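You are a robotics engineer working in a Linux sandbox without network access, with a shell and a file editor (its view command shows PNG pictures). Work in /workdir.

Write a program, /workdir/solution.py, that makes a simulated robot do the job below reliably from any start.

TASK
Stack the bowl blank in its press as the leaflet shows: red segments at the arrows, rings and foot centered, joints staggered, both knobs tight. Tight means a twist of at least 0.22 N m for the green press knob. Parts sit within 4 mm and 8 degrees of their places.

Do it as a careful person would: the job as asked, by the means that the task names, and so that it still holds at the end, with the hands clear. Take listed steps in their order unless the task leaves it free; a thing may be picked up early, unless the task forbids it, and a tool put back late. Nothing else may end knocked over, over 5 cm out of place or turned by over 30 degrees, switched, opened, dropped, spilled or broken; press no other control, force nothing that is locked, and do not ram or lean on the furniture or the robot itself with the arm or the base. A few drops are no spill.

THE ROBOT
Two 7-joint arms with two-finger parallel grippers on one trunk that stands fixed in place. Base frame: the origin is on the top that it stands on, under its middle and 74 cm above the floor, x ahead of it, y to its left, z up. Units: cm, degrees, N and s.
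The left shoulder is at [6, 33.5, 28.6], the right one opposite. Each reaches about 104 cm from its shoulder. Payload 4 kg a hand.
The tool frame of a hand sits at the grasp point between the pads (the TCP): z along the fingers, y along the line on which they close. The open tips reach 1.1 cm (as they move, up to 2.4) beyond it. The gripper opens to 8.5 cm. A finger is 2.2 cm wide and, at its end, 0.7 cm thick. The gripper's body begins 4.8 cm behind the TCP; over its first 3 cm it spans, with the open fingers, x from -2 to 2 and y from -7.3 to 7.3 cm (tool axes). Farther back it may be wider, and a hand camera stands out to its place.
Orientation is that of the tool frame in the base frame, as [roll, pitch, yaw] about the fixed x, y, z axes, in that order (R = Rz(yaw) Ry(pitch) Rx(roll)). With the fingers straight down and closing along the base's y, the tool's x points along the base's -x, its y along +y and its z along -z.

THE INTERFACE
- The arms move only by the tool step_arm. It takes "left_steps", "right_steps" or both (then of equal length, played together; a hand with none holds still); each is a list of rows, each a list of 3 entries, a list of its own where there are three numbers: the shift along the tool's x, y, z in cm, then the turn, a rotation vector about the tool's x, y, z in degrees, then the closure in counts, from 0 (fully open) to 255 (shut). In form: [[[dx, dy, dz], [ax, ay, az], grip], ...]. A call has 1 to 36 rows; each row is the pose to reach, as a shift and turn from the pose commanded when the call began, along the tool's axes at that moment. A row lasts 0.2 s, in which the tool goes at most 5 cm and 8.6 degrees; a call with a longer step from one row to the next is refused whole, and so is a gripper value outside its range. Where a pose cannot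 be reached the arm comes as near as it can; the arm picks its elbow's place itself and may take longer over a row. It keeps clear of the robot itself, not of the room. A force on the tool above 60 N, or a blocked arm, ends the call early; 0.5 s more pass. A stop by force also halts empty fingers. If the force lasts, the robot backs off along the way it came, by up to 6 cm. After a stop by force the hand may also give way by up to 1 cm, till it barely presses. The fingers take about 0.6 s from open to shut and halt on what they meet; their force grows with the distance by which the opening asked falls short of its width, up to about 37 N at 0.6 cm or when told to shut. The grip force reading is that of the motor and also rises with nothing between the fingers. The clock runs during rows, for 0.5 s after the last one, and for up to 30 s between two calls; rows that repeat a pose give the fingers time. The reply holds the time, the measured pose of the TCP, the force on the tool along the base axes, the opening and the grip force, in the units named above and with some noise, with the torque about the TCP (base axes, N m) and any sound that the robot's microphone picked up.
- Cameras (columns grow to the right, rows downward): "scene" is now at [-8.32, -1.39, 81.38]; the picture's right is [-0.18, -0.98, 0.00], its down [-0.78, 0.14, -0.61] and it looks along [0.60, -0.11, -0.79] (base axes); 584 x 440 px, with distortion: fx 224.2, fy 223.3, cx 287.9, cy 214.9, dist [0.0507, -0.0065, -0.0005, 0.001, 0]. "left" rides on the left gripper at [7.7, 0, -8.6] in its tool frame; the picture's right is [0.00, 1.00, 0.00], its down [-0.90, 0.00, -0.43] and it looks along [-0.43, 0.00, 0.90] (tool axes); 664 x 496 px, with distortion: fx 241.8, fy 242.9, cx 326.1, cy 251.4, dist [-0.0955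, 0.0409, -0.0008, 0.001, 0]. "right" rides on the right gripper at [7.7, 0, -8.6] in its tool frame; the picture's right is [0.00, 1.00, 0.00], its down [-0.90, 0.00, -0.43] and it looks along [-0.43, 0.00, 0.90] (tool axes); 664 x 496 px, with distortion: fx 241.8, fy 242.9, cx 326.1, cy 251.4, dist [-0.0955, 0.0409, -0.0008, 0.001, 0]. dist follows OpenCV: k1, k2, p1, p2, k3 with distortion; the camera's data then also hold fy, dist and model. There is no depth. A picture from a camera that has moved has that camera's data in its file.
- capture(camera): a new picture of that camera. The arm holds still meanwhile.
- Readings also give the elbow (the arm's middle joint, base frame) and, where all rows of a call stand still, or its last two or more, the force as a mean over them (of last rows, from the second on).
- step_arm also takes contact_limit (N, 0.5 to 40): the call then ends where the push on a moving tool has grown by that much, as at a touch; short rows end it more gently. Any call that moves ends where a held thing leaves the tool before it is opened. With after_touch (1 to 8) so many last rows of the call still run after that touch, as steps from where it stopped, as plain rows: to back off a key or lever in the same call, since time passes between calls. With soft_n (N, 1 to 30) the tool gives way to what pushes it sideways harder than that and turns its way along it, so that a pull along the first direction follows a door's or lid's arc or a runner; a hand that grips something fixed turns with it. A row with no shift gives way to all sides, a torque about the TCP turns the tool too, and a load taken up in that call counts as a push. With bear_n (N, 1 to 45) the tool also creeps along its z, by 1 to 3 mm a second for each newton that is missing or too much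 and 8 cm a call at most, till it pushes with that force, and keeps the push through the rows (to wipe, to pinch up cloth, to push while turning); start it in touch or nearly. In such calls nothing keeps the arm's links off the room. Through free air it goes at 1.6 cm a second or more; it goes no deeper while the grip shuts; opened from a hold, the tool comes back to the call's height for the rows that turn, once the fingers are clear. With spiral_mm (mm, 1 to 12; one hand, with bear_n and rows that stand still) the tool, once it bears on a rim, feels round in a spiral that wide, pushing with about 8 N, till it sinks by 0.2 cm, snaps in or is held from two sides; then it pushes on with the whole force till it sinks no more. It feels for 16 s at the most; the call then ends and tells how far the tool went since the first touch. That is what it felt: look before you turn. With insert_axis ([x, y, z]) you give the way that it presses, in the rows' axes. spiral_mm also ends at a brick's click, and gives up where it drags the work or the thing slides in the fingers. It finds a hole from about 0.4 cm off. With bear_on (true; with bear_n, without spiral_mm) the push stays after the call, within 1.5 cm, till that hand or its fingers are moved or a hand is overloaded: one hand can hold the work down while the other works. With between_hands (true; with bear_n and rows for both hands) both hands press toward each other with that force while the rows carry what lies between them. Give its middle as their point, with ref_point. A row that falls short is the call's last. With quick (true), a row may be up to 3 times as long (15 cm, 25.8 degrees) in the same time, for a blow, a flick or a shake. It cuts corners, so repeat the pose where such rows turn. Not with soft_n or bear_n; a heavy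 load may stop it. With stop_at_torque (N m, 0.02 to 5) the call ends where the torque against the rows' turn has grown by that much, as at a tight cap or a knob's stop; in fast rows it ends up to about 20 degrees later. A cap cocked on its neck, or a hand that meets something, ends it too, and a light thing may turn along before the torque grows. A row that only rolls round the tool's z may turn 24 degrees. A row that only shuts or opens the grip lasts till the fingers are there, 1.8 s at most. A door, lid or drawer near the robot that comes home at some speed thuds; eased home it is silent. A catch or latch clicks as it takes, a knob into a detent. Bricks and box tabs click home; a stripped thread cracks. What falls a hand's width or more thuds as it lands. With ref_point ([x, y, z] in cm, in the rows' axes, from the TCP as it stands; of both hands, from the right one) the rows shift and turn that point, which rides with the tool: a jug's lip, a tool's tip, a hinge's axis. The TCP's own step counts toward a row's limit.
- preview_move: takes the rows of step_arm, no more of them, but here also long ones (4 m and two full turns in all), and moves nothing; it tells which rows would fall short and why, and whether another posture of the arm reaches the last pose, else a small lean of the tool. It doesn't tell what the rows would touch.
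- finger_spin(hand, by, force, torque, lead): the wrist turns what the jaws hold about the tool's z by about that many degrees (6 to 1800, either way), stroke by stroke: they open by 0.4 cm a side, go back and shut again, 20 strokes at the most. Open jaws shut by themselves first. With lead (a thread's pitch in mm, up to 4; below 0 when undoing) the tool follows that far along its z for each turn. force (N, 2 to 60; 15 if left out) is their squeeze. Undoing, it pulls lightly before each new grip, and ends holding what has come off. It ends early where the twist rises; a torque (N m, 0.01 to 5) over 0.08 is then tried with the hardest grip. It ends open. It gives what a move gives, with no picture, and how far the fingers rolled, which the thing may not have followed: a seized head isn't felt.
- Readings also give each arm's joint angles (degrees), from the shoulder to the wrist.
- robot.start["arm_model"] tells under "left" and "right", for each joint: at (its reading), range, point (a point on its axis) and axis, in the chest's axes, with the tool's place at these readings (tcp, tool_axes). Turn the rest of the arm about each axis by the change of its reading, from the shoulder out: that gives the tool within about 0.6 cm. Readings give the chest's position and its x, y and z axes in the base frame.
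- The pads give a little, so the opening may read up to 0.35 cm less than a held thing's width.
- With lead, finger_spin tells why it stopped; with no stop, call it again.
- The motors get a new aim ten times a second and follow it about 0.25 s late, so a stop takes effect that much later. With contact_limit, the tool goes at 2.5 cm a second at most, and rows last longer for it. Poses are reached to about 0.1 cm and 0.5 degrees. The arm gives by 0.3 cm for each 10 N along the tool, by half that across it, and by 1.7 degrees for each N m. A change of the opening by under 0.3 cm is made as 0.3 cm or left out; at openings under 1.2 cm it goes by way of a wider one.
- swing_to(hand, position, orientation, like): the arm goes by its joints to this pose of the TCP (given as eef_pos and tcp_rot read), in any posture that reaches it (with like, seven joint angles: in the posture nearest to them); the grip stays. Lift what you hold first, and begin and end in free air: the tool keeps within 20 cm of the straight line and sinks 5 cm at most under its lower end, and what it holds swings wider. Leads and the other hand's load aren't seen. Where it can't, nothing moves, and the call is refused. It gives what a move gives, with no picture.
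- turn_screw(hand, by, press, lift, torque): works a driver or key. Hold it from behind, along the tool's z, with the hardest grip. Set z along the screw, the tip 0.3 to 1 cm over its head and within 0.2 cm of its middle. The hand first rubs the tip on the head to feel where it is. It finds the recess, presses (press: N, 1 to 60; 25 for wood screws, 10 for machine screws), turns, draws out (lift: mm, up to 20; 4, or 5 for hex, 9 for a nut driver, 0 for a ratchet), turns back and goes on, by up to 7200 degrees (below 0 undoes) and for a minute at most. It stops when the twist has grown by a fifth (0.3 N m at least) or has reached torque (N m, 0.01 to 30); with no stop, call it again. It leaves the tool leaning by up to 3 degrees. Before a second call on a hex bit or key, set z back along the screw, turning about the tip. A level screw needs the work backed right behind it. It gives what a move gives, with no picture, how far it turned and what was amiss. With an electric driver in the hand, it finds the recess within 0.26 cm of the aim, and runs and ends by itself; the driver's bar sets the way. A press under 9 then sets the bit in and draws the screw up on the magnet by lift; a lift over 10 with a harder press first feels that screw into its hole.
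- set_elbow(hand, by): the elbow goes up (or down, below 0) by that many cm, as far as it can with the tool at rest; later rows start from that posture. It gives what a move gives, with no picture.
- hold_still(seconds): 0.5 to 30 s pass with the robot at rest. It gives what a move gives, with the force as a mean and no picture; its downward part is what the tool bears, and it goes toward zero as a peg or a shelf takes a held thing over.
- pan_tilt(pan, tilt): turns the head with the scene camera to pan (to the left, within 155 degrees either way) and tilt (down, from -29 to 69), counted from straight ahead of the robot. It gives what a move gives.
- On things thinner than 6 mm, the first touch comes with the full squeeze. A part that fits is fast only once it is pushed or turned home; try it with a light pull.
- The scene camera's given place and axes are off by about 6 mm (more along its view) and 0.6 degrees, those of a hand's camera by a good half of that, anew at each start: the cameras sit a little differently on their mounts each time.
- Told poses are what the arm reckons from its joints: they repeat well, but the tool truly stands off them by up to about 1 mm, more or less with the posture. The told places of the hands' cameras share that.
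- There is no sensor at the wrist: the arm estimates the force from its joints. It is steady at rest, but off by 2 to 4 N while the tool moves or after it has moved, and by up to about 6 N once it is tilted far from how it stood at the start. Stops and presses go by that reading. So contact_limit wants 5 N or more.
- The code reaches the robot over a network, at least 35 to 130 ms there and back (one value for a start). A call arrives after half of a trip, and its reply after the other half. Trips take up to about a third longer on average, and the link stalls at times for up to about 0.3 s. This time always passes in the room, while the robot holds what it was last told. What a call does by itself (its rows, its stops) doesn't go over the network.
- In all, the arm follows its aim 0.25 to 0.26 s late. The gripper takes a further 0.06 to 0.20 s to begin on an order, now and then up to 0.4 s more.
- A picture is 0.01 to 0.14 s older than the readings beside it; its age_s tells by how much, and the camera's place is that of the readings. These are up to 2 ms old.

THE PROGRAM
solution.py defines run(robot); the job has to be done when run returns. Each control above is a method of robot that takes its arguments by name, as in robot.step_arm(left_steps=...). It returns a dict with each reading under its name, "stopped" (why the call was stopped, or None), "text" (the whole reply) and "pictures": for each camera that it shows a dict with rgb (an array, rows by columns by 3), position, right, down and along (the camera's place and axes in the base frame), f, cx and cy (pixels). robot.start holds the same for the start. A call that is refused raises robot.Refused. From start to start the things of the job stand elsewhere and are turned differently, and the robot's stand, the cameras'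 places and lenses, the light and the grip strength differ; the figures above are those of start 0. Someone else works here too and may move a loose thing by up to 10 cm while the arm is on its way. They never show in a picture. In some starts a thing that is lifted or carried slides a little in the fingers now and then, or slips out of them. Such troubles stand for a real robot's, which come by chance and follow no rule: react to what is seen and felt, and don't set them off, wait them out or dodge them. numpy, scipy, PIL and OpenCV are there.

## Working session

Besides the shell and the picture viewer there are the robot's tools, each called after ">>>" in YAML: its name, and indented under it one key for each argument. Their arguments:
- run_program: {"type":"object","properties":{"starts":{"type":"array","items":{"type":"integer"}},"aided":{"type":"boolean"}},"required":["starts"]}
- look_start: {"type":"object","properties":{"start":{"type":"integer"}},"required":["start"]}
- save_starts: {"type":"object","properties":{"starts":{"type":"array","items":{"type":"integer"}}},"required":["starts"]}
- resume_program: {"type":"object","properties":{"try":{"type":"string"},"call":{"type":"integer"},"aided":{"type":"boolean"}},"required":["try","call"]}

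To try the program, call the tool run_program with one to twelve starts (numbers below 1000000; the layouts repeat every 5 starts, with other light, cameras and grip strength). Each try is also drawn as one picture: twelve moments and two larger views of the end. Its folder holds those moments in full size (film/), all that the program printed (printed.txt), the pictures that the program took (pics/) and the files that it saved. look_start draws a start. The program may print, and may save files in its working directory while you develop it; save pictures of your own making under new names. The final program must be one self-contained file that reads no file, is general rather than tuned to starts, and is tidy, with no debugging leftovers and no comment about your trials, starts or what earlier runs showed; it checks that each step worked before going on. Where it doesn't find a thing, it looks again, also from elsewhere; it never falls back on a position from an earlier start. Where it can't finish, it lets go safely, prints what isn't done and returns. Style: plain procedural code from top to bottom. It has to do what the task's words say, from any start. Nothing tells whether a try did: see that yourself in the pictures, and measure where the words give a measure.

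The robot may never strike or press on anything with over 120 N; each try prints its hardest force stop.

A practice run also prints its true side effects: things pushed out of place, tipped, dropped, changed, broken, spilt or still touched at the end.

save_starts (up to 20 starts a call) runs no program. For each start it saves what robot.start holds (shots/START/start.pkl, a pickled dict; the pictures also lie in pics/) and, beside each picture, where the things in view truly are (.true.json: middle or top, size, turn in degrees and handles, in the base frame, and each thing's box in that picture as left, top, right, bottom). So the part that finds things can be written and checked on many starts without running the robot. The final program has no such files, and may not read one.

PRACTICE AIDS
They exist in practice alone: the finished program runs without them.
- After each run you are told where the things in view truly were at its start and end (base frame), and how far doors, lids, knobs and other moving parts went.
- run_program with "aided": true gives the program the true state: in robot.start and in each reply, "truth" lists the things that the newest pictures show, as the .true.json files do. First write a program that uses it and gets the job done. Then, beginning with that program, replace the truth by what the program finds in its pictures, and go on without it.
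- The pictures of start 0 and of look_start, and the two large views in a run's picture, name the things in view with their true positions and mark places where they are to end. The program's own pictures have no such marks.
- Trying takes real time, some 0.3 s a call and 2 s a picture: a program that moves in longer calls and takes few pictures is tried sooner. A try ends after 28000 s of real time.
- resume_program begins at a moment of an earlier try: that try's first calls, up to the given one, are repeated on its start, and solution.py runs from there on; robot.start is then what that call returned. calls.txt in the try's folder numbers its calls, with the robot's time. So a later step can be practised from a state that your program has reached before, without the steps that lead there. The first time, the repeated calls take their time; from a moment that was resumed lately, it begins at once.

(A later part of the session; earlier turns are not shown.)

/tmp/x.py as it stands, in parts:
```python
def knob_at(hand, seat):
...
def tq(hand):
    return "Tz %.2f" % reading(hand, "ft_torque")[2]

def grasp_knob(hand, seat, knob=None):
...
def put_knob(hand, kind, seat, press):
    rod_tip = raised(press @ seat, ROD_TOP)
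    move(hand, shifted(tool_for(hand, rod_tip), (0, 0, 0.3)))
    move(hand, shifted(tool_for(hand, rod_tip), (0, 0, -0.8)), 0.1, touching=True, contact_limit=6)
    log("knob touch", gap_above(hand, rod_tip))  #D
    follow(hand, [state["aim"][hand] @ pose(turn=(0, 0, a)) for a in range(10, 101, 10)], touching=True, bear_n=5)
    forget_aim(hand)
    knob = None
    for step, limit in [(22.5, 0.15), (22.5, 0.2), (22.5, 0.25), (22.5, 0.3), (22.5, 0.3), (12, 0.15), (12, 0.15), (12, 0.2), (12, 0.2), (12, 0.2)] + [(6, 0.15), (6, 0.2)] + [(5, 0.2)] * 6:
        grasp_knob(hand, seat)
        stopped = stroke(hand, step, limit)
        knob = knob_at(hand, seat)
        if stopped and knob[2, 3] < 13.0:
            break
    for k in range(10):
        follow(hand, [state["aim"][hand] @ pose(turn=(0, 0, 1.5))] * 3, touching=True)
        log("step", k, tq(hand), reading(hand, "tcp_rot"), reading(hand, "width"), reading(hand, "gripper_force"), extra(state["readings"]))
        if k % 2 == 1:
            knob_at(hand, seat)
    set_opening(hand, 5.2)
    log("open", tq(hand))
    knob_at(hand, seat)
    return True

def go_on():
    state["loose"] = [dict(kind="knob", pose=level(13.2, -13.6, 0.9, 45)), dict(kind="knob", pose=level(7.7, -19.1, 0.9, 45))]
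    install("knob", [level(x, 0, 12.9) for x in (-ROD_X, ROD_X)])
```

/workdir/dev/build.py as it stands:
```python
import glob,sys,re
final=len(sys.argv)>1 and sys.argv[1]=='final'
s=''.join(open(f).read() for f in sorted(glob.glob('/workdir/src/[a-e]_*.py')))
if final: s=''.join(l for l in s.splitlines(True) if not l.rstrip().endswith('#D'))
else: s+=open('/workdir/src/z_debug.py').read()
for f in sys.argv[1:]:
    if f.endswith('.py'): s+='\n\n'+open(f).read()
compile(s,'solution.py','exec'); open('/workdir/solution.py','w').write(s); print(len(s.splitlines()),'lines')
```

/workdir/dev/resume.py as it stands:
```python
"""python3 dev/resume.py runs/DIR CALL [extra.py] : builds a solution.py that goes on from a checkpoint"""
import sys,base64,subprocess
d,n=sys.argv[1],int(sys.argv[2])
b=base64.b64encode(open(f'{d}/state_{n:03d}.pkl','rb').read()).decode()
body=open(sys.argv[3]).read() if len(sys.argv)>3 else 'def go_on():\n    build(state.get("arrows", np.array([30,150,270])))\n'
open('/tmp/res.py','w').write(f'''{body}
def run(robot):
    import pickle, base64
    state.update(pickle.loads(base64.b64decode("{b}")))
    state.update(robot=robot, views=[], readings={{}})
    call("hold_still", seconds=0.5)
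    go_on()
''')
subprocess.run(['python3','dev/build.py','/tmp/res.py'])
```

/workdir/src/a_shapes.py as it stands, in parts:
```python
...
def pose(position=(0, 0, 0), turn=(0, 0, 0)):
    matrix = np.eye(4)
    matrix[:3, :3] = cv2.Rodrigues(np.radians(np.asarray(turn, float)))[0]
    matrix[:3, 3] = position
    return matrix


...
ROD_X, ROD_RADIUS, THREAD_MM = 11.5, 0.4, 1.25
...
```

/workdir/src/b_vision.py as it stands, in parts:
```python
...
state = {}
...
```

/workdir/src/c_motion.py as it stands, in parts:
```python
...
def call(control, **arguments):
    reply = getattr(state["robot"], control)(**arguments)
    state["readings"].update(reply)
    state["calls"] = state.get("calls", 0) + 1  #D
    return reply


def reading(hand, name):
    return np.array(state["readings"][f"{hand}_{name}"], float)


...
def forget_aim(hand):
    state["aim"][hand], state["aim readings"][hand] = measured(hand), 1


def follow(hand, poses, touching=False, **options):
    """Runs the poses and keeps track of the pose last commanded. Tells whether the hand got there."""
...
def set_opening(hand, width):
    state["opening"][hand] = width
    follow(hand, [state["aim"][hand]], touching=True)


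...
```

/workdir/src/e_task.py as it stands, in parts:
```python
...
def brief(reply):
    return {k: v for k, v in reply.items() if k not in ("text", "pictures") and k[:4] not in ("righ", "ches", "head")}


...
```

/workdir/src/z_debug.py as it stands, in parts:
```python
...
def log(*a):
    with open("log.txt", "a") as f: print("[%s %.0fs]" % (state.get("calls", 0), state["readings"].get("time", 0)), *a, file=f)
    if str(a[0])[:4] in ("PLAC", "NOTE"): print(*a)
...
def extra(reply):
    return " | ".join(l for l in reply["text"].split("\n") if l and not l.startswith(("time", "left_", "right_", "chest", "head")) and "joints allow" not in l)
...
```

```bash
cd /workdir; cut -c1-250 runs/013_start0/log.txt | grep -v "offset\|look left\|] press\|  move\|] open"
```

```text
[346 596s] PLAN knob (7.70 -19.10 0.90 | yaw 45.0 lean 0.0) seat (11.50 0.00 12.90 | yaw 0.0 lean 0.0) ('left', 0, 0) cost 0.0 0.0
[348 601s] PLAN knob (7.70 -19.10 0.90 | yaw 45.0 lean 0.0) seat (11.50 0.00 12.90 | yaw 0.0 lean 0.0) ('left', 0, 0) cost 0.0 0.0
[350 603s] pick knob (7.74 -19.19 0.90 | yaw 45.0 lean 0.0) 0.92 moved [ 0.04 -0.09  0.  ]
[355 611s] NOTE firm fit knob 0.7857142857142857
[355 611s] held knob (48.83 12.21 17.18 | yaw 47.8 lean 0.5) 0.80 change [ 0.09 -0.07  0.04] [-0.17 -0.55  0.04]
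[357 612s] NOTE firm fit knob 0.8
[357 612s] held knob (48.89 12.10 14.76 | yaw 47.9 lean 0.2) 0.83 change [ 0.04 -0.01  0.03] [-0.13 -0.19  0.  ]
[359 616s] knob touch -0.4276920764303416
[362 621s] seen (11.52 0.00 13.68 | yaw 20.2 lean 0.2) 0.86 press (41.01 3.54 -0.05 | yaw 48.1 lean 0.1) bar (0.06 0.14 10.69 | yaw -0.0 lean 0.2) 0.93
[364 626s] shut Tz -0.09 [-4.7 -1.2 -1.3]
[365 629s] stroke 22.5 0.15 turned 81.3 Tz -0.10 [48.59 12.18 17.24] [-4.  -2.2 -1. ] [ 10.   32.9 -24.7  91.1  14.8  60.1 -25.8] stopped in row 4 (left hand): the torque grew by the amount asked; the commanded pose is now the measured one stopped in
[366 629s] seen (11.53 0.02 13.53 | yaw -1.7 lean 0.3) 0.84 press (41.11 3.55 0.03 | yaw 47.8 lean 0.2) bar (0.02 0.07 10.71 | yaw -0.0 lean 0.2) 0.89
[368 631s] seen (11.52 0.00 13.57 | yaw -1.3 lean 0.0) 0.86 press (41.11 3.55 0.02 | yaw 47.8 lean 0.1) bar (0.01 0.08 10.71 | yaw -0.0 lean 0.2) 0.98
[370 634s] shut Tz -0.01 [-1.5 -1.5 -2.2]
[371 638s] stroke 22.5 0.2 turned 180.4 Tz -0.04 [48.87 12.18 17.43] [-4.6  0.4 -2. ] [-13.   55.4 -79.1  90.7  55.3  80.6  62.5] None 
[372 638s] seen (11.56 0.03 13.61 | yaw -1.2 lean 0.1) 0.90 press (41.02 3.60 -0.04 | yaw 47.8 lean 0.1) bar (-0.13 0.11 10.76 | yaw -0.1 lean 0.0) 0.89
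[374 639s] seen (11.54 0.02 13.63 | yaw 58.8 lean 0.2) 0.92 press (41.03 3.58 -0.05 | yaw 47.7 lean 0.1) bar (-0.13 0.11 10.75 | yaw -0.1 lean 0.0) 0.92
[377 646s] shut Tz -0.03 [-0.5 -1.2 -3.3]
[378 649s] stroke 22.5 0.25 turned 180.3 Tz -0.22 [48.87 12.16 17.46] [-1.9  0.2 -0.9] [-13.4  64.6 -91.5  90.6  64.7  91.2  55.8] None 
[379 649s] seen (11.55 0.02 13.56 | yaw -1.6 lean 0.1) 0.87 press (41.02 3.58 -0.04 | yaw 47.8 lean 0.1) bar (-0.00 0.11 10.76 | yaw -0.0 lean 0.0) 0.84
[381 650s] seen (11.55 0.01 13.56 | yaw -1.5 lean 0.2) 0.91 press (41.01 3.62 -0.03 | yaw 47.8 lean 0.1) bar (-0.00 0.11 10.76 | yaw -0.1 lean 0.1) 0.84
[384 657s] shut Tz -0.07 [ 0.9 -1.9 -2.6]
[385 661s] stroke 22.5 0.3 turned 180.0 Tz -0.09 [48.81 12.21 17.31] [ 2.3 -3.3 -4.1] [-13.4  65.7 -92.8  90.9  65.8  92.2  55.1] None 
[386 661s] seen (11.53 0.01 13.51 | yaw -1.3 lean 0.1) 0.90 press (40.98 3.62 -0.03 | yaw 47.9 lean 0.2) bar (-0.00 0.10 10.77 | yaw -0.0 lean 0.0) 0.84
[388 662s] seen (11.53 0.02 13.52 | yaw -1.9 lean 0.1) 0.94 press (40.99 3.66 -0.02 | yaw 47.9 lean 0.1) bar (-0.00 0.10 10.77 | yaw -0.0 lean 0.0) 0.79
[391 669s] shut Tz 0.07 [ 0.1 -2.3 -2.3]
[392 673s] stroke 22.5 0.3 turned 180.3 Tz -0.08 [48.79 12.29 17.41] [ 0.5  3.5 -1.2] [-13.5  66.7 -94.2  90.8  66.5  93.4  55.3] None 
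[393 673s] seen (11.53 0.02 13.45 | yaw -2.2 lean 0.2) 0.83 press (41.00 3.69 -0.01 | yaw 48.1 lean 0.1) bar (-0.00 0.10 10.76 | yaw -0.0 lean 0.1) 0.82
[395 674s] seen (11.54 0.02 13.44 | yaw -2.2 lean 0.1) 0.91 press (40.99 3.67 -0.04 | yaw 48.1 lean 0.1) bar (-0.00 0.11 10.76 | yaw -0.0 lean 0.0) 0.82
[398 681s] shut Tz 0.01 [ 1.7 -3.8 -2.3]
[399 685s] stroke 12 0.15 turned 180.3 Tz -0.04 [48.84 12.38 17.19] [ 1.4  0.5 -1. ] [-13.6  67.1 -94.5  91.1  67.1  93.5  55.2] None 
[400 685s] seen (11.54 0.01 13.38 | yaw -2.8 lean 0.2) 0.89 press (40.99 3.72 -0.03 | yaw 48.1 lean 0.2) bar (0.00 0.10 10.75 | yaw -0.0 lean 0.0) 0.82
[402 686s] seen (11.54 0.01 13.38 | yaw 57.3 lean 0.1) 0.91 press (41.00 3.69 -0.03 | yaw 48.1 lean 0.2) bar (-0.00 0.10 10.75 | yaw 0.0 lean 0.0) 0.84
[405 693s] shut Tz -0.10 [ 1.9 -3.2 -2.8]
[406 694s] stroke 12 0.15 turned 17.7 Tz 0.01 [48.7  12.26 17.25] [-1.7 -2.2 -1.8] [ -9.8  46.5 -64.6  91.1  43.8  71.1 -90.6] stopped in row 3 (left hand): the torque grew by the amount asked; the commanded pose is now the measured one stopped in ro
[407 694s] seen (11.48 -0.05 13.32 | yaw 39.6 lean 0.1) 0.90 press (41.13 3.70 -0.03 | yaw 48.2 lean 0.1) bar (-0.04 0.06 10.70 | yaw -0.0 lean 0.2) 0.93
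[409 696s] seen (11.50 -0.03 13.36 | yaw 39.6 lean 0.5) 0.93 press (41.14 3.69 -0.04 | yaw 48.2 lean 0.1) bar (-0.05 0.09 10.70 | yaw -0.1 lean 0.2) 0.98
[411 699s] shut Tz -0.07 [-3.7  0.  -1.2]
[412 704s] stroke 12 0.2 turned 180.1 Tz -0.15 [48.84 12.29 17.18] [-2.5  1.6 -1.8] [-13.7  62.2 -87.9  90.9  62.1  87.8  16.2] None 
[413 704s] seen (11.53 0.00 13.32 | yaw -20.6 lean 0.1) 0.89 press (41.05 3.66 -0.03 | yaw 48.0 lean 0.1) bar (0.00 0.12 10.74 | yaw -0.1 lean 0.1) 0.89
[415 706s] seen (11.55 0.02 13.29 | yaw 39.3 lean 0.2) 0.93 press (41.05 3.66 -0.03 | yaw 48.0 lean 0.1) bar (0.05 0.12 10.74 | yaw -0.0 lean 0.1) 0.95
[418 713s] shut Tz 0.08 [ 0.5 -0.3 -1.6]
[419 716s] stroke 12 0.2 turned 180.3 Tz -0.11 [48.79 12.3  17.07] [-0.1 -0.5 -2.7] [-13.7  62.5 -88.2  91.   62.5  88.   16.7] None 
[420 716s] seen (11.57 0.02 13.20 | yaw 38.8 lean 0.2) 0.91 press (41.02 3.68 -0.05 | yaw 48.1 lean 0.1) bar (0.00 0.12 10.74 | yaw -0.0 lean 0.1) 0.98
[422 718s] seen (11.53 -0.01 13.25 | yaw 39.0 lean 0.1) 0.98 press (41.03 3.69 -0.05 | yaw 48.2 lean 0.1) bar (0.12 0.12 10.73 | yaw -0.1 lean 0.0) 0.92
[425 725s] shut Tz 0.01 [ 1.  -2.6 -1.1]
[426 728s] stroke 12 0.2 turned 179.9 Tz 0.05 [48.83 12.42 17.06] [ 0.6  1.  -2.2] [-13.9  62.8 -88.4  90.9  62.5  88.3  16.5] None 
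[427 728s] seen (11.54 -0.00 13.18 | yaw 38.9 lean 0.2) 0.91 press (41.03 3.73 -0.02 | yaw 48.0 lean 0.1) bar (0.00 0.11 10.75 | yaw -0.0 lean 0.1) 0.90
[429 730s] seen (11.52 -0.01 13.20 | yaw 38.6 lean 0.2) 0.98 press (41.02 3.69 -0.03 | yaw 48.1 lean 0.1) bar (0.04 0.12 10.74 | yaw -0.1 lean 0.1) 0.95
[432 737s] shut Tz -0.17 [ 0.1 -3.6 -1.4]
[433 738s] stroke 6 0.15 turned 14.4 Tz -0.09 [48.77 12.26 17.05] [-2.2 -0.1 -2. ] [  -6.    41.2  -54.    91.9   36.1   65.4 -128.9] stopped in row 3 (left hand): the torque grew by the amount asked; the commanded pose is now the measured one stoppe
[434 738s] seen (11.53 0.03 13.18 | yaw 24.1 lean 0.1) 0.88 press (41.17 3.76 -0.04 | yaw 48.2 lean 0.2) bar (-0.03 0.07 10.71 | yaw 0.1 lean 0.2) 0.97
[436 740s] seen (11.51 -0.00 13.19 | yaw 24.2 lean 0.1) 0.90 press (41.17 3.77 -0.05 | yaw 48.2 lean 0.1) bar (-0.04 0.07 10.71 | yaw 0.1 lean 0.2) 0.94
[438 742s] shut Tz -0.06 [-3.  -1.7 -1. ]
[439 749s] stroke 6 0.2 turned 179.8 Tz -0.13 [48.78 12.37 16.99] [-5.5  0.5 -1.8] [-13.9  64.  -90.2  91.3  64.1  89.5  29.9] None 
[440 749s] seen (11.58 0.02 13.08 | yaw 23.9 lean 0.2) 0.93 press (41.02 3.75 -0.04 | yaw 48.1 lean 0.1) bar (-0.00 0.10 10.77 | yaw 0.1 lean 0.0) 0.87
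[442 750s] seen (11.54 0.00 13.11 | yaw 24.5 lean 0.1) 0.95 press (41.00 3.72 -0.05 | yaw 48.2 lean 0.1) bar (-0.00 0.10 10.77 | yaw 0.0 lean 0.0) 0.93
[445 757s] shut Tz 0.03 [ 0.1 -4.  -1.6]
[446 765s] stroke 5 0.2 turned 180.1 Tz -0.08 [48.82 12.39 16.92] [ 2.4 -3.7 -2. ] [-13.8  63.9 -89.7  90.8  63.6  89.5  30.7] None 
[447 765s] seen (11.53 0.01 13.06 | yaw 24.2 lean 0.1) 0.93 press (41.05 3.76 -0.06 | yaw 48.2 lean 0.1) bar (0.00 0.10 10.76 | yaw 0.0 lean 0.1) 0.93
[449 767s] seen (11.53 0.01 13.06 | yaw 24.2 lean 0.2) 0.91 press (41.03 3.77 -0.06 | yaw 48.2 lean 0.1) bar (0.00 0.10 10.76 | yaw -0.0 lean 0.1) 0.91
[452 774s] shut Tz -0.01 [-0.1 -2.  -1.6]
[453 781s] stroke 5 0.2 turned 180.0 Tz -0.02 [48.76 12.44 16.86] [ 1.5 -0.5 -2.7] [-14.   63.6 -89.4  91.3  63.5  88.8  30.7] None 
[454 781s] seen (11.51 -0.00 13.03 | yaw 23.8 lean 0.3) 0.94 press (41.02 3.79 -0.04 | yaw 48.4 lean 0.1) bar (-0.00 0.11 10.74 | yaw -0.0 lean 0.2) 0.91
[456 783s] seen (11.55 0.02 12.99 | yaw 23.7 lean 0.1) 0.95 press (41.05 3.81 -0.05 | yaw 48.4 lean 0.1) bar (0.00 0.11 10.76 | yaw -0.0 lean 0.1) 0.87
[459 790s] shut Tz -0.11 [-0.3 -4.1 -2.3]
[460 798s] stroke 5 0.2 turned 116.2 Tz -0.03 [48.72 12.5  16.81] [-2.2 -0.4 -2.8] [-14.   56.4 -79.8  91.7  56.   80.2 -27.5] stopped in row 24 (left hand): the torque grew by the amount asked; the commanded pose is now the measured one stopped in r
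[461 798s] seen (11.53 0.05 12.83 | yaw 27.4 lean 0.1) 0.77 press (41.07 3.75 -0.01 | yaw 48.4 lean 0.0) bar (0.05 0.14 10.72 | yaw -0.2 lean 0.3) 0.93
[462 800s] step 0 Tz 0.00 [179.6  -0.2 -45.7] 3.8 33.2 
[463 801s] step 1 Tz -0.10 [179.6  -0.2 -47. ] 3.8 32.8 
[464 801s] seen (11.51 0.04 12.81 | yaw 24.1 lean 0.4) 0.81 press (41.08 3.76 -0.00 | yaw 48.4 lean 0.0) bar (0.04 0.14 10.71 | yaw -0.2 lean 0.3) 0.93
[465 802s] step 2 Tz -0.10 [179.6  -0.2 -48.4] 3.8 33.3 
[466 804s] step 3 Tz -0.06 [179.6  -0.2 -49.9] 3.8 32.4 
[467 804s] seen (11.55 0.02 12.85 | yaw 21.8 lean 0.3) 0.85 press (41.07 3.75 -0.01 | yaw 48.4 lean 0.0) bar (0.05 0.15 10.71 | yaw -0.2 lean 0.4) 0.94
[468 805s] step 4 Tz -0.01 [179.6  -0.2 -51.7] 3.8 33.2 
[469 806s] step 5 Tz 0.00 [179.6  -0.2 -53.2] 3.8 32.6 
[470 806s] seen (11.53 0.04 12.83 | yaw 18.9 lean 0.4) 0.86 press (41.07 3.75 -0.01 | yaw 48.4 lean 0.1) bar (0.04 0.14 10.73 | yaw -0.2 lean 0.3) 0.95
[471 807s] step 6 Tz 0.00 [179.6  -0.2 -54.4] 3.8 32.8 
[472 809s] step 7 Tz 0.03 [179.6  -0.3 -55.8] 3.8 32.7 
[473 809s] seen (11.55 0.05 12.79 | yaw 15.8 lean 0.3) 0.86 press (41.06 3.76 -0.02 | yaw 48.4 lean 0.1) bar (0.05 0.13 10.74 | yaw -0.2 lean 0.3) 0.93
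[474 810s] step 8 Tz 0.06 [179.6  -0.3 -57.6] 3.8 33.0 
[475 811s] step 9 Tz 0.04 [179.6  -0.3 -58.9] 3.8 33.0 
[476 811s] seen (11.58 0.01 12.88 | yaw 12.5 lean 0.4) 0.87 press (41.06 3.75 -0.02 | yaw 48.4 lean 0.1) bar (0.02 0.14 10.74 | yaw -0.2 lean 0.3) 0.84
[478 813s] seen (11.56 -0.01 12.88 | yaw 12.7 lean 0.5) 0.86 press (41.05 3.75 -0.01 | yaw 48.4 lean 0.1) bar (0.02 0.14 10.73 | yaw -0.1 lean 0.2) 0.85
[481 815s] PLACED knob 0.90 error [ 0.09 -0.03  0.01] [-0.69 -0.97 11.47]
[482 815s] PLAN knob (13.20 -13.60 0.90 | yaw -15.0 lean 0.0) seat (-11.50 0.00 12.90 | yaw -120.0 lean 0.0) ('left', 0, 0) cost 0.1 0.0
[484 822s]   elbow left 7.512539187639106 [19.1   9.1  60.62] [-0.01  0.03 -0.02] 
[485 822s] pick knob (13.20 -13.67 0.90 | yaw -14.9 lean 0.0) 0.96 moved [-0.   -0.07 -0.  ]
[490 830s] NOTE firm fit knob 0.7285714285714285
[490 830s] held knob (33.38 -4.88 17.20 | yaw -71.7 lean 1.0) 0.89 change [-0.02 -0.06  0.13] [-0.03  0.86 -0.08]
[492 831s] held knob (33.46 -4.83 14.79 | yaw -71.7 lean 0.3) 0.86 change [ 0.01  0.   -0.  ] [ 0.02 -0.02 -0.1 ]
[494 835s] knob touch -0.4850236627698532
[497 840s] seen (-11.49 -0.00 13.68 | yaw -100.0 lean 0.1) 0.87 press (41.02 3.89 -0.06 | yaw 48.4 lean 0.1) bar (0.08 0.05 10.71 | yaw -0.0 lean 0.1) 0.77
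[500 846s] shut Tz -0.18 [-2.9 -6.4 -2.3]
[501 848s] stroke 22.5 0.15 turned 16.4 Tz -0.14 [33.41 -4.73 17.37] [-2.6 -3.3 -1.5] [ 34.2  32.2 -30.2  93.6  18.3  58.8 -62. ] stopped in row 2 (left hand): the torque grew by the amount asked; the commanded pose is now the measured one stopped in
[502 848s] seen (-11.58 -0.00 13.67 | yaw -116.1 lean 0.3) 0.89 press (41.10 3.82 -0.10 | yaw 48.5 lean 0.2) bar (-0.05 0.11 10.72 | yaw -0.1 lean 0.1) 0.90
[504 849s] seen (-11.55 -0.02 13.70 | yaw -116.2 lean 0.2) 0.93 press (41.10 3.82 -0.09 | yaw 48.5 lean 0.1) bar (-0.07 0.11 10.73 | yaw -0.1 lean 0.2) 0.95
[506 852s] shut Tz -0.17 [-3.5 -0.7 -0.4]
[507 854s] stroke 22.5 0.2 turned 62.1 Tz -0.16 [33.46 -4.74 17.57] [-1.9  0.5 -2.6] [ 33.6  32.5 -31.5  93.3  19.2  59.5 -61.3] stopped in row 4 (left hand): the torque grew by the amount asked; the commanded pose is now the measured one stopped in 
[508 854s] seen (-11.59 0.03 13.63 | yaw -118.1 lean 0.5) 0.90 press (41.10 3.82 -0.06 | yaw 48.5 lean 0.1) bar (-0.09 0.12 10.72 | yaw -0.1 lean 0.2) 0.90
[510 856s] seen (-11.55 -0.01 13.69 | yaw -118.3 lean 0.4) 0.92 press (41.11 3.81 -0.06 | yaw 48.5 lean 0.1) bar (-0.09 0.12 10.72 | yaw -0.1 lean 0.2) 0.93
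[512 860s] shut Tz 0.02 [-3.6 -1.9 -0.5]
[513 863s] stroke 22.5 0.25 turned 179.9 Tz -0.05 [33.44 -4.69 17.57] [-2.6  1.5 -0.5] [ 13.7  58.8 -85.1  92.4  58.9  84.8  26.5] None 
[514 863s] seen (-11.46 0.01 13.62 | yaw -118.0 lean 0.2) 0.81 press (40.98 3.88 -0.07 | yaw 48.4 lean 0.0) bar (0.12 0.11 10.75 | yaw 0.1 lean 0.1) 0.92
[516 865s] seen (-11.48 0.01 13.63 | yaw -118.0 lean 0.2) 0.93 press (40.98 3.88 -0.06 | yaw 48.4 lean 0.0) bar (0.11 0.09 10.76 | yaw 0.1 lean 0.3) 1.00
[519 872s] shut Tz -0.03 [-1.7 -3.4 -3.4]
[520 875s] stroke 22.5 0.3 turned 180.4 Tz -0.11 [33.47 -4.69 17.39] [-1.  -0.8 -0.7] [ 13.6  62.1 -89.2  92.6  62.2  88.2  24.4] None 
[521 875s] seen (-11.47 0.01 13.57 | yaw -118.5 lean 0.2) 0.87 press (40.99 3.87 -0.07 | yaw 48.4 lean 0.0) bar (0.12 0.10 10.76 | yaw 0.0 lean 0.1) 0.92
[523 876s] seen (-11.48 -0.00 13.57 | yaw -118.6 lean 0.3) 0.90 press (40.98 3.87 -0.07 | yaw 48.4 lean 0.0) bar (0.10 0.10 10.76 | yaw 0.0 lean 0.1) 0.86
[526 883s] shut Tz 0.04 [-1.8 -2.8 -2.7]
[527 886s] stroke 22.5 0.3 turned 179.7 Tz -0.02 [33.37 -4.72 17.41] [-0.2 -0.1  0.1] [ 13.8  63.2 -90.6  92.5  63.2  89.6  23.5] None 
[528 886s] seen (-11.46 0.01 13.48 | yaw -118.5 lean 0.3) 0.83 press (40.94 3.86 -0.09 | yaw 48.3 lean 0.0) bar (0.11 0.10 10.76 | yaw 0.1 lean 0.2) 0.87
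[530 888s] seen (-11.48 0.01 13.51 | yaw -118.3 lean 0.1) 0.93 press (40.93 3.86 -0.09 | yaw 48.3 lean 0.0) bar (0.11 0.10 10.76 | yaw -0.0 lean 0.2) 0.90
[533 895s] shut Tz -0.06 [-0.2 -2.8 -1.1]
[534 900s] stroke 12 0.15 turned 175.0 Tz -0.01 [33.37 -4.67 17.33] [-0.5 -3.1 -3.1] [ 13.6  62.4 -89.5  92.6  62.3  88.4  19.3] stopped in row 15 (left hand): the torque grew by the amount asked; the commanded pose is now the measured one stopped in
[535 900s] seen (-11.48 -0.02 13.44 | yaw -113.1 lean 0.0) 0.84 press (40.92 3.87 -0.06 | yaw 48.2 lean 0.1) bar (0.12 0.08 10.75 | yaw 0.0 lean 0.1) 0.88
[537 902s] seen (-11.48 -0.02 13.44 | yaw -113.1 lean 0.1) 0.93 press (40.91 3.87 -0.07 | yaw 48.2 lean 0.1) bar (0.11 0.08 10.76 | yaw 0.0 lean 0.2) 0.86
[540 909s] shut Tz -0.09 [-0.4 -4.3 -2.8]
[541 911s] stroke 12 0.15 turned 67.1 Tz -0.02 [33.32 -4.73 17.24] [-0.1 -2.1 -1.6] [ 16.5  47.  -67.6  93.2  45.6  71.4 -81.3] stopped in row 7 (left hand): the torque grew by the amount asked; the commanded pose is now the measured one stopped in r
[542 911s] seen (-11.58 0.02 13.36 | yaw -120.4 lean 0.5) 0.88 press (40.96 3.79 -0.07 | yaw 48.2 lean 0.2) bar (-0.08 0.12 10.72 | yaw -0.2 lean 0.3) 0.92
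[544 912s] seen (-11.55 -0.02 13.41 | yaw -120.3 lean 0.2) 0.98 press (40.96 3.79 -0.08 | yaw 48.2 lean 0.1) bar (-0.07 0.13 10.72 | yaw -0.1 lean 0.3) 0.89
[546 916s] shut Tz -0.07 [-4.4 -0.6 -1.7]
[547 921s] stroke 12 0.2 turned 180.1 Tz 0.05 [33.33 -4.71 17.2 ] [-3.   0.9 -0.8] [ 13.7  63.4 -90.4  92.7  63.2  89.2  26.1] None 
[548 921s] seen (-11.49 0.02 13.38 | yaw -120.5 lean 0.2) 0.83 press (40.90 3.85 -0.07 | yaw 48.2 lean 0.0) bar (0.08 0.10 10.75 | yaw 0.0 lean 0.1) 0.74
[550 922s] seen (-11.47 0.01 13.35 | yaw -120.3 lean 0.4) 0.92 press (40.91 3.83 -0.08 | yaw 48.2 lean 0.0) bar (0.11 0.10 10.76 | yaw -0.0 lean 0.2) 1.00
[553 929s] shut Tz 0.01 [-1.  -2.7 -2.6]
[554 933s] stroke 12 0.2 turned 180.1 Tz -0.11 [33.26 -4.77 17.14] [-2.9 -2.7 -0.3] [ 13.7  63.8 -91.   92.9  63.7  89.5  25.4] None 
[555 933s] seen (-11.47 0.02 13.29 | yaw -120.0 lean 0.2) 0.84 press (40.89 3.82 -0.07 | yaw 48.1 lean 0.0) bar (0.12 0.10 10.75 | yaw -0.1 lean 0.2) 0.98
[557 934s] seen (-11.46 0.03 13.29 | yaw -120.0 lean 0.2) 0.91 press (40.88 3.82 -0.07 | yaw 48.2 lean 0.0) bar (0.10 0.09 10.76 | yaw -0.1 lean 0.1) 0.86
[560 941s] shut Tz -0.05 [-0.2 -4.3 -1.6]
[561 946s] stroke 12 0.2 turned 180.0 Tz -0.09 [33.14 -4.75 17.11] [-1.4 -3.9 -1.9] [ 13.6  64.2 -91.5  93.   63.8  89.8  24.9] None 
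[562 946s] seen (-11.47 0.01 13.22 | yaw -120.0 lean 0.3) 0.79 press (40.82 3.84 -0.08 | yaw 47.9 lean 0.0) bar (0.12 0.09 10.75 | yaw -0.1 lean 0.0) 0.84
[564 947s] seen (-11.46 0.02 13.23 | yaw -120.1 lean 0.2) 0.91 press (40.82 3.83 -0.08 | yaw 47.9 lean 0.0) bar (0.11 0.09 10.77 | yaw -0.1 lean 0.4) 0.98
[567 954s] shut Tz -0.07 [-0.5 -3.5 -1.5]
[568 956s] stroke 6 0.15 turned 38.6 Tz -0.06 [33.2  -4.7  17.08] [ 0.5 -0.5 -1.5] [  17.6   44.8  -63.9   93.9   43.    68.7 -100.5] stopped in row 8 (left hand): the torque grew by the amount asked; the commanded pose is now the measured one stoppe
[569 956s] seen (-11.56 -0.03 13.19 | yaw -99.6 lean 0.2) 0.92 press (40.90 3.78 -0.07 | yaw 47.9 lean 0.1) bar (0.00 0.08 10.75 | yaw -0.2 lean 0.1) 0.97
[571 958s] seen (-11.55 -0.04 13.21 | yaw -98.7 lean 0.2) 0.95 press (40.90 3.78 -0.07 | yaw 47.9 lean 0.1) bar (-0.01 0.08 10.75 | yaw -0.2 lean 0.1) 0.98
[573 960s] shut Tz -0.06 [-3.   1.6 -1.1]
[574 968s] stroke 6 0.2 turned 179.9 Tz -0.10 [33.16 -4.74 17.02] [-3.6  0.5 -1.1] [ 13.9  68.3 -96.7  93.8  68.2  94.4  60.7] None 
[575 968s] seen (-11.48 0.02 13.10 | yaw -98.7 lean 0.2) 0.86 press (40.82 3.83 -0.04 | yaw 48.0 lean 0.2) bar (0.08 0.12 10.72 | yaw 0.1 lean 0.3) 0.92
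[577 969s] seen (-11.48 0.01 13.13 | yaw -98.7 lean 0.1) 0.91 press (40.81 3.84 -0.05 | yaw 48.0 lean 0.1) bar (0.12 0.03 10.70 | yaw -0.0 lean 0.3) 0.87
[580 976s] shut Tz -0.11 [-2.7 -4.4 -3.3]
[581 987s] stroke 5 0.2 turned 168.3 Tz -0.02 [33.19 -4.75 16.94] [-1.6 -2.5 -3. ] [ 14.3  67.  -94.6  92.9  66.5  93.3  50.1] stopped in row 35 (left hand): the torque grew by the amount asked; the commanded pose is now the measured one stopped in r
[582 987s] seen (-11.45 0.01 13.07 | yaw -86.9 lean 0.2) 0.91 press (40.81 3.83 -0.08 | yaw 48.0 lean 0.1) bar (0.12 0.07 10.72 | yaw -0.0 lean 0.3) 0.89
[584 988s] seen (-11.47 0.03 13.09 | yaw -86.8 lean 0.1) 0.93 press (40.80 3.82 -0.07 | yaw 48.0 lean 0.1) bar (0.11 0.10 10.72 | yaw 0.0 lean 0.3) 1.00
[587 996s] shut Tz 0.01 [-1.8 -3.1 -0.1]
[588 1002s] stroke 5 0.2 turned 109.6 Tz -0.20 [33.17 -4.72 17.  ] [-3.7 -3.5 -1.8] [ 13.7  58.4 -83.9  93.2  58.4  83.  -14.9] stopped in row 23 (left hand): the torque grew by the amount asked; the commanded pose is now the measured one stopped in 
[589 1002s] seen (-11.52 -0.00 13.03 | yaw -136.3 lean 0.2) 0.92 press (40.83 3.75 -0.03 | yaw 47.9 lean 0.1) bar (0.04 0.08 10.71 | yaw -0.2 lean 0.0) 0.84
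[591 1003s] seen (-11.53 0.00 13.06 | yaw -136.3 lean 0.2) 0.92 press (40.80 3.75 -0.05 | yaw 47.9 lean 0.1) bar (0.04 0.10 10.70 | yaw -0.1 lean 0.1) 0.84
[593 1008s] shut Tz -0.05 [-1.5 -0.5 -2.2]
[594 1009s] stroke 5 0.2 turned 3.4 Tz -0.10 [33.06 -4.81 16.96] [-3.2 -2.4 -1.5] [  20.1   42.3  -58.3   93.6   38.7   66.4 -116.4] stopped in row 3 (left hand): the torque grew by the amount asked; the commanded pose is now the measured one stopped
[595 1009s] seen (-11.50 -0.04 13.07 | yaw -79.5 lean 0.5) 0.93 press (40.90 3.77 -0.05 | yaw 48.0 lean 0.0) bar (-0.00 0.07 10.73 | yaw -0.0 lean 0.1) 0.96
[597 1010s] seen (-11.51 -0.04 13.07 | yaw -79.5 lean 0.4) 0.97 press (40.89 3.75 -0.06 | yaw 48.0 lean 0.0) bar (0.00 0.07 10.73 | yaw -0.0 lean 0.2) 0.94
[599 1013s] shut Tz 0.05 [-3.5 -0.7 -1. ]
[600 1014s] stroke 5 0.2 turned 1.9 Tz -0.09 [33.21 -4.75 16.98] [-2.4 -2.6 -1.4] [  20.1   42.3  -58.1   93.3   38.6   66.7 -114.2] stopped in row 2 (left hand): the torque grew by the amount asked; the commanded pose is now the measured one stopped
[601 1014s] seen (-11.52 -0.03 13.05 | yaw -81.2 lean 0.3) 0.94 press (40.90 3.74 -0.05 | yaw 48.0 lean 0.0) bar (0.00 0.06 10.75 | yaw -0.1 lean 0.1) 0.96
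[602 1015s] step 0 Tz 0.14 [-179.9   -0.1   25.3] 3.8 28.9 
[603 1016s] step 1 Tz 0.13 [-179.9   -0.1   24.1] 3.8 29.8 
[604 1016s] seen (-11.51 -0.03 13.07 | yaw -83.9 lean 0.3) 0.90 press (40.89 3.74 -0.05 | yaw 47.9 lean 0.0) bar (0.00 0.08 10.74 | yaw -0.1 lean 0.2) 0.89
[605 1018s] step 2 Tz 0.05 [-180.     0.    22.4] 3.8 29.4 
[606 1019s] step 3 Tz 0.03 [180.    0.   20.9] 3.8 30.3 
[607 1019s] seen (-11.55 -0.03 13.03 | yaw -87.2 lean 0.0) 0.89 press (40.90 3.74 -0.06 | yaw 47.9 lean 0.0) bar (0.00 0.08 10.73 | yaw -0.0 lean 0.1) 0.96
[608 1020s] step 4 Tz -0.01 [-179.9    0.    19.5] 3.8 29.4 
[609 1021s] step 5 Tz 0.08 [-180.     0.    17.8] 3.8 29.7 
[610 1021s] seen (-11.51 -0.03 13.07 | yaw -90.1 lean 0.2) 0.90 press (40.90 3.74 -0.06 | yaw 47.9 lean 0.0) bar (0.00 0.09 10.72 | yaw -0.1 lean 0.1) 0.93
[611 1023s] step 6 Tz 0.06 [180.    0.   16.5] 3.8 29.2 
[612 1024s] step 7 Tz 0.04 [-180.     0.    14.9] 3.8 29.4 
[613 1024s] seen (-11.52 -0.03 13.06 | yaw -93.2 lean 0.3) 0.90 press (40.89 3.73 -0.05 | yaw 48.0 lean 0.1) bar (0.00 0.09 10.73 | yaw -0.1 lean 0.1) 0.93
[614 1025s] step 8 Tz 0.07 [180.    0.   13.6] 3.8 29.4 
[615 1026s] step 9 Tz 0.02 [180.   0.  12.] 3.8 29.4 
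[616 1026s] seen (-11.57 -0.02 13.00 | yaw -96.1 lean 0.2) 0.89 press (40.88 3.73 -0.05 | yaw 48.0 lean 0.1) bar (0.00 0.08 10.71 | yaw -0.2 lean 0.1) 0.97
[618 1028s] seen (-11.54 -0.03 13.07 | yaw -96.1 lean 0.2) 0.92 press (40.89 3.73 -0.07 | yaw 48.0 lean 0.1) bar (-0.10 0.09 10.72 | yaw -0.2 lean 0.0) 0.97
[621 1030s] PLACED knob 0.44 error [0.   0.19 0.42] [0.03 1.59 5.21]
```

```bash
cd /workdir && python3 - <<'E'
s=open('/tmp/x.py').read()
a=s.index("    knob = None\n    for step, limit"); b=s.index("def go_on")
s=s[:a]+'''    limit = 0.3 if seat[0, 3] > 0 else 0.45
    for k in range(9):
        reply = call("finger_spin", hand=hand, by=1080, force=20, torque=limit, lead=THREAD_MM)
        log(brief(reply))  #D
        forget_aim(hand)
        knob = knob_at(hand, seat)
        if reply["stopped"] and knob[2, 3] < 13.0:
            break
    grasp_knob(hand, seat)
    for k in range(20):
        follow(hand, [state["aim"][hand] @ pose(turn=(0, 0, 2))] * 2, touching=True)
        t = [reading(hand, "ft_torque")[2]]
        for _ in range(3):
            call("hold_still", seconds=0.5)
            t.append(reading(hand, "ft_torque")[2])
        log("step", k, np.array(t), reading(hand, "tcp_rot"), reading(hand, "width"), reading(hand, "gripper_force"), extra(state["readings"]))
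        if k % 4 == 3:
            knob_at(hand, seat)
    set_opening(hand, 5.2)
    log("open", tq(hand))
    knob_at(hand, seat)
    return True

'''+s[b:]
open('/tmp/x.py','w').write(s)
E
python3 dev/resume.py runs/009_start0 344 /tmp/x.py
```

```text
1226 lines
```

>>> resume_program:
  try: "009_start0"
  call: 344

```text
start 0: the program ran to its end; ended at 1254 s after 245 calls; force stops 0; side effects: none; picture: runs/014_start0/film.png
truly, at the start (base frame, cm): bowl press middle [41.1, 3.7, 7.1], turned 48.0 degrees; red segment middle [23.1, -25.6, 2.0], turned 135.0 degrees; pale segment middle [23.0, -35.0, 2.0], turned -42.0 degrees; dark segment middle [18.4, -20.9, 2.0], turned 139.0 degrees; pale segment middle [37.2, -20.8, 2.0], turned 138.0 degrees; red segment middle [27.9, -11.5, 2.0], turned 136.0 degrees; pale segment middle [27.8, -20.9, 2.0], turned -47.0 degrees; dark segment middle [27.7, -30.3, 2.0], turned 131.0 degrees; pale segment middle [13.6, -25.7, 2.0], turned -49.0 degrees; red segment middle [32.5, -25.5, 2.0], turned -47.0 degrees; pale segment middle [23.1, -16.2, 2.0], turned -44.0 degrees; dark segment middle [32.5, -16.1, 2.0], turned 138.0 degrees; pale segment middle [18.3, -30.3, 2.0], turned -41.0 degrees; large glued ring middle [67.0, 13.2, 1.8], turned 42.0 degrees; small glued ring middle [56.3, 25.3, 1.8], turned 52.0 degrees; bowl foot middle [20.2, -6.7, 2.3], turned 45.0 degrees
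truly, at the end (base frame, cm): bowl press middle [40.8, 3.9, 7.1], turned 44.0 degrees; red segment middle [34.5, 2.3, 3.2], turned -165.0 degrees; pale segment middle [36.1, -0.8, 3.2], turned -136.0 degrees; dark segment middle [39.1, -2.5, 3.2], turned -106.0 degrees; pale segment middle [34.5, 5.6, 3.2], turned 165.0 degrees; pale segment middle [47.2, 2.1, 3.2], turned -16.0 degrees; dark segment middle [47.2, 5.5, 3.2], turned 14.0 degrees; red segment middle [45.5, -0.8, 3.2], turned -46.0 degrees; pale segment middle [42.5, -2.5, 3.2], turned -76.0 degrees; dark segment middle [36.2, 8.6, 3.2], turned 135.0 degrees; large glued ring middle [40.9, 3.9, 5.2], turned 30.0 degrees; small glued ring middle [40.7, 3.9, 7.0], turned 44.0 degrees; bowl foot middle [40.8, 3.9, 9.3], turned 22.0 degrees; press bar middle [40.8, 3.9, 11.9], turned -136.0 degrees; green press knob middle [49.1, 11.9, 14.1], turned 93.0 degrees; green press knob middle [32.6, -4.1, 15.0], turned 115.0 degrees
PLACED knob 0.93 error [ 0.05 -0.1  -0.23] [ -1.16  -0.99 -15.04]
PLACED knob 0.38 error [ 0.05 -0.02  0.34] [ 0.49 -0.47 -5.85]
```

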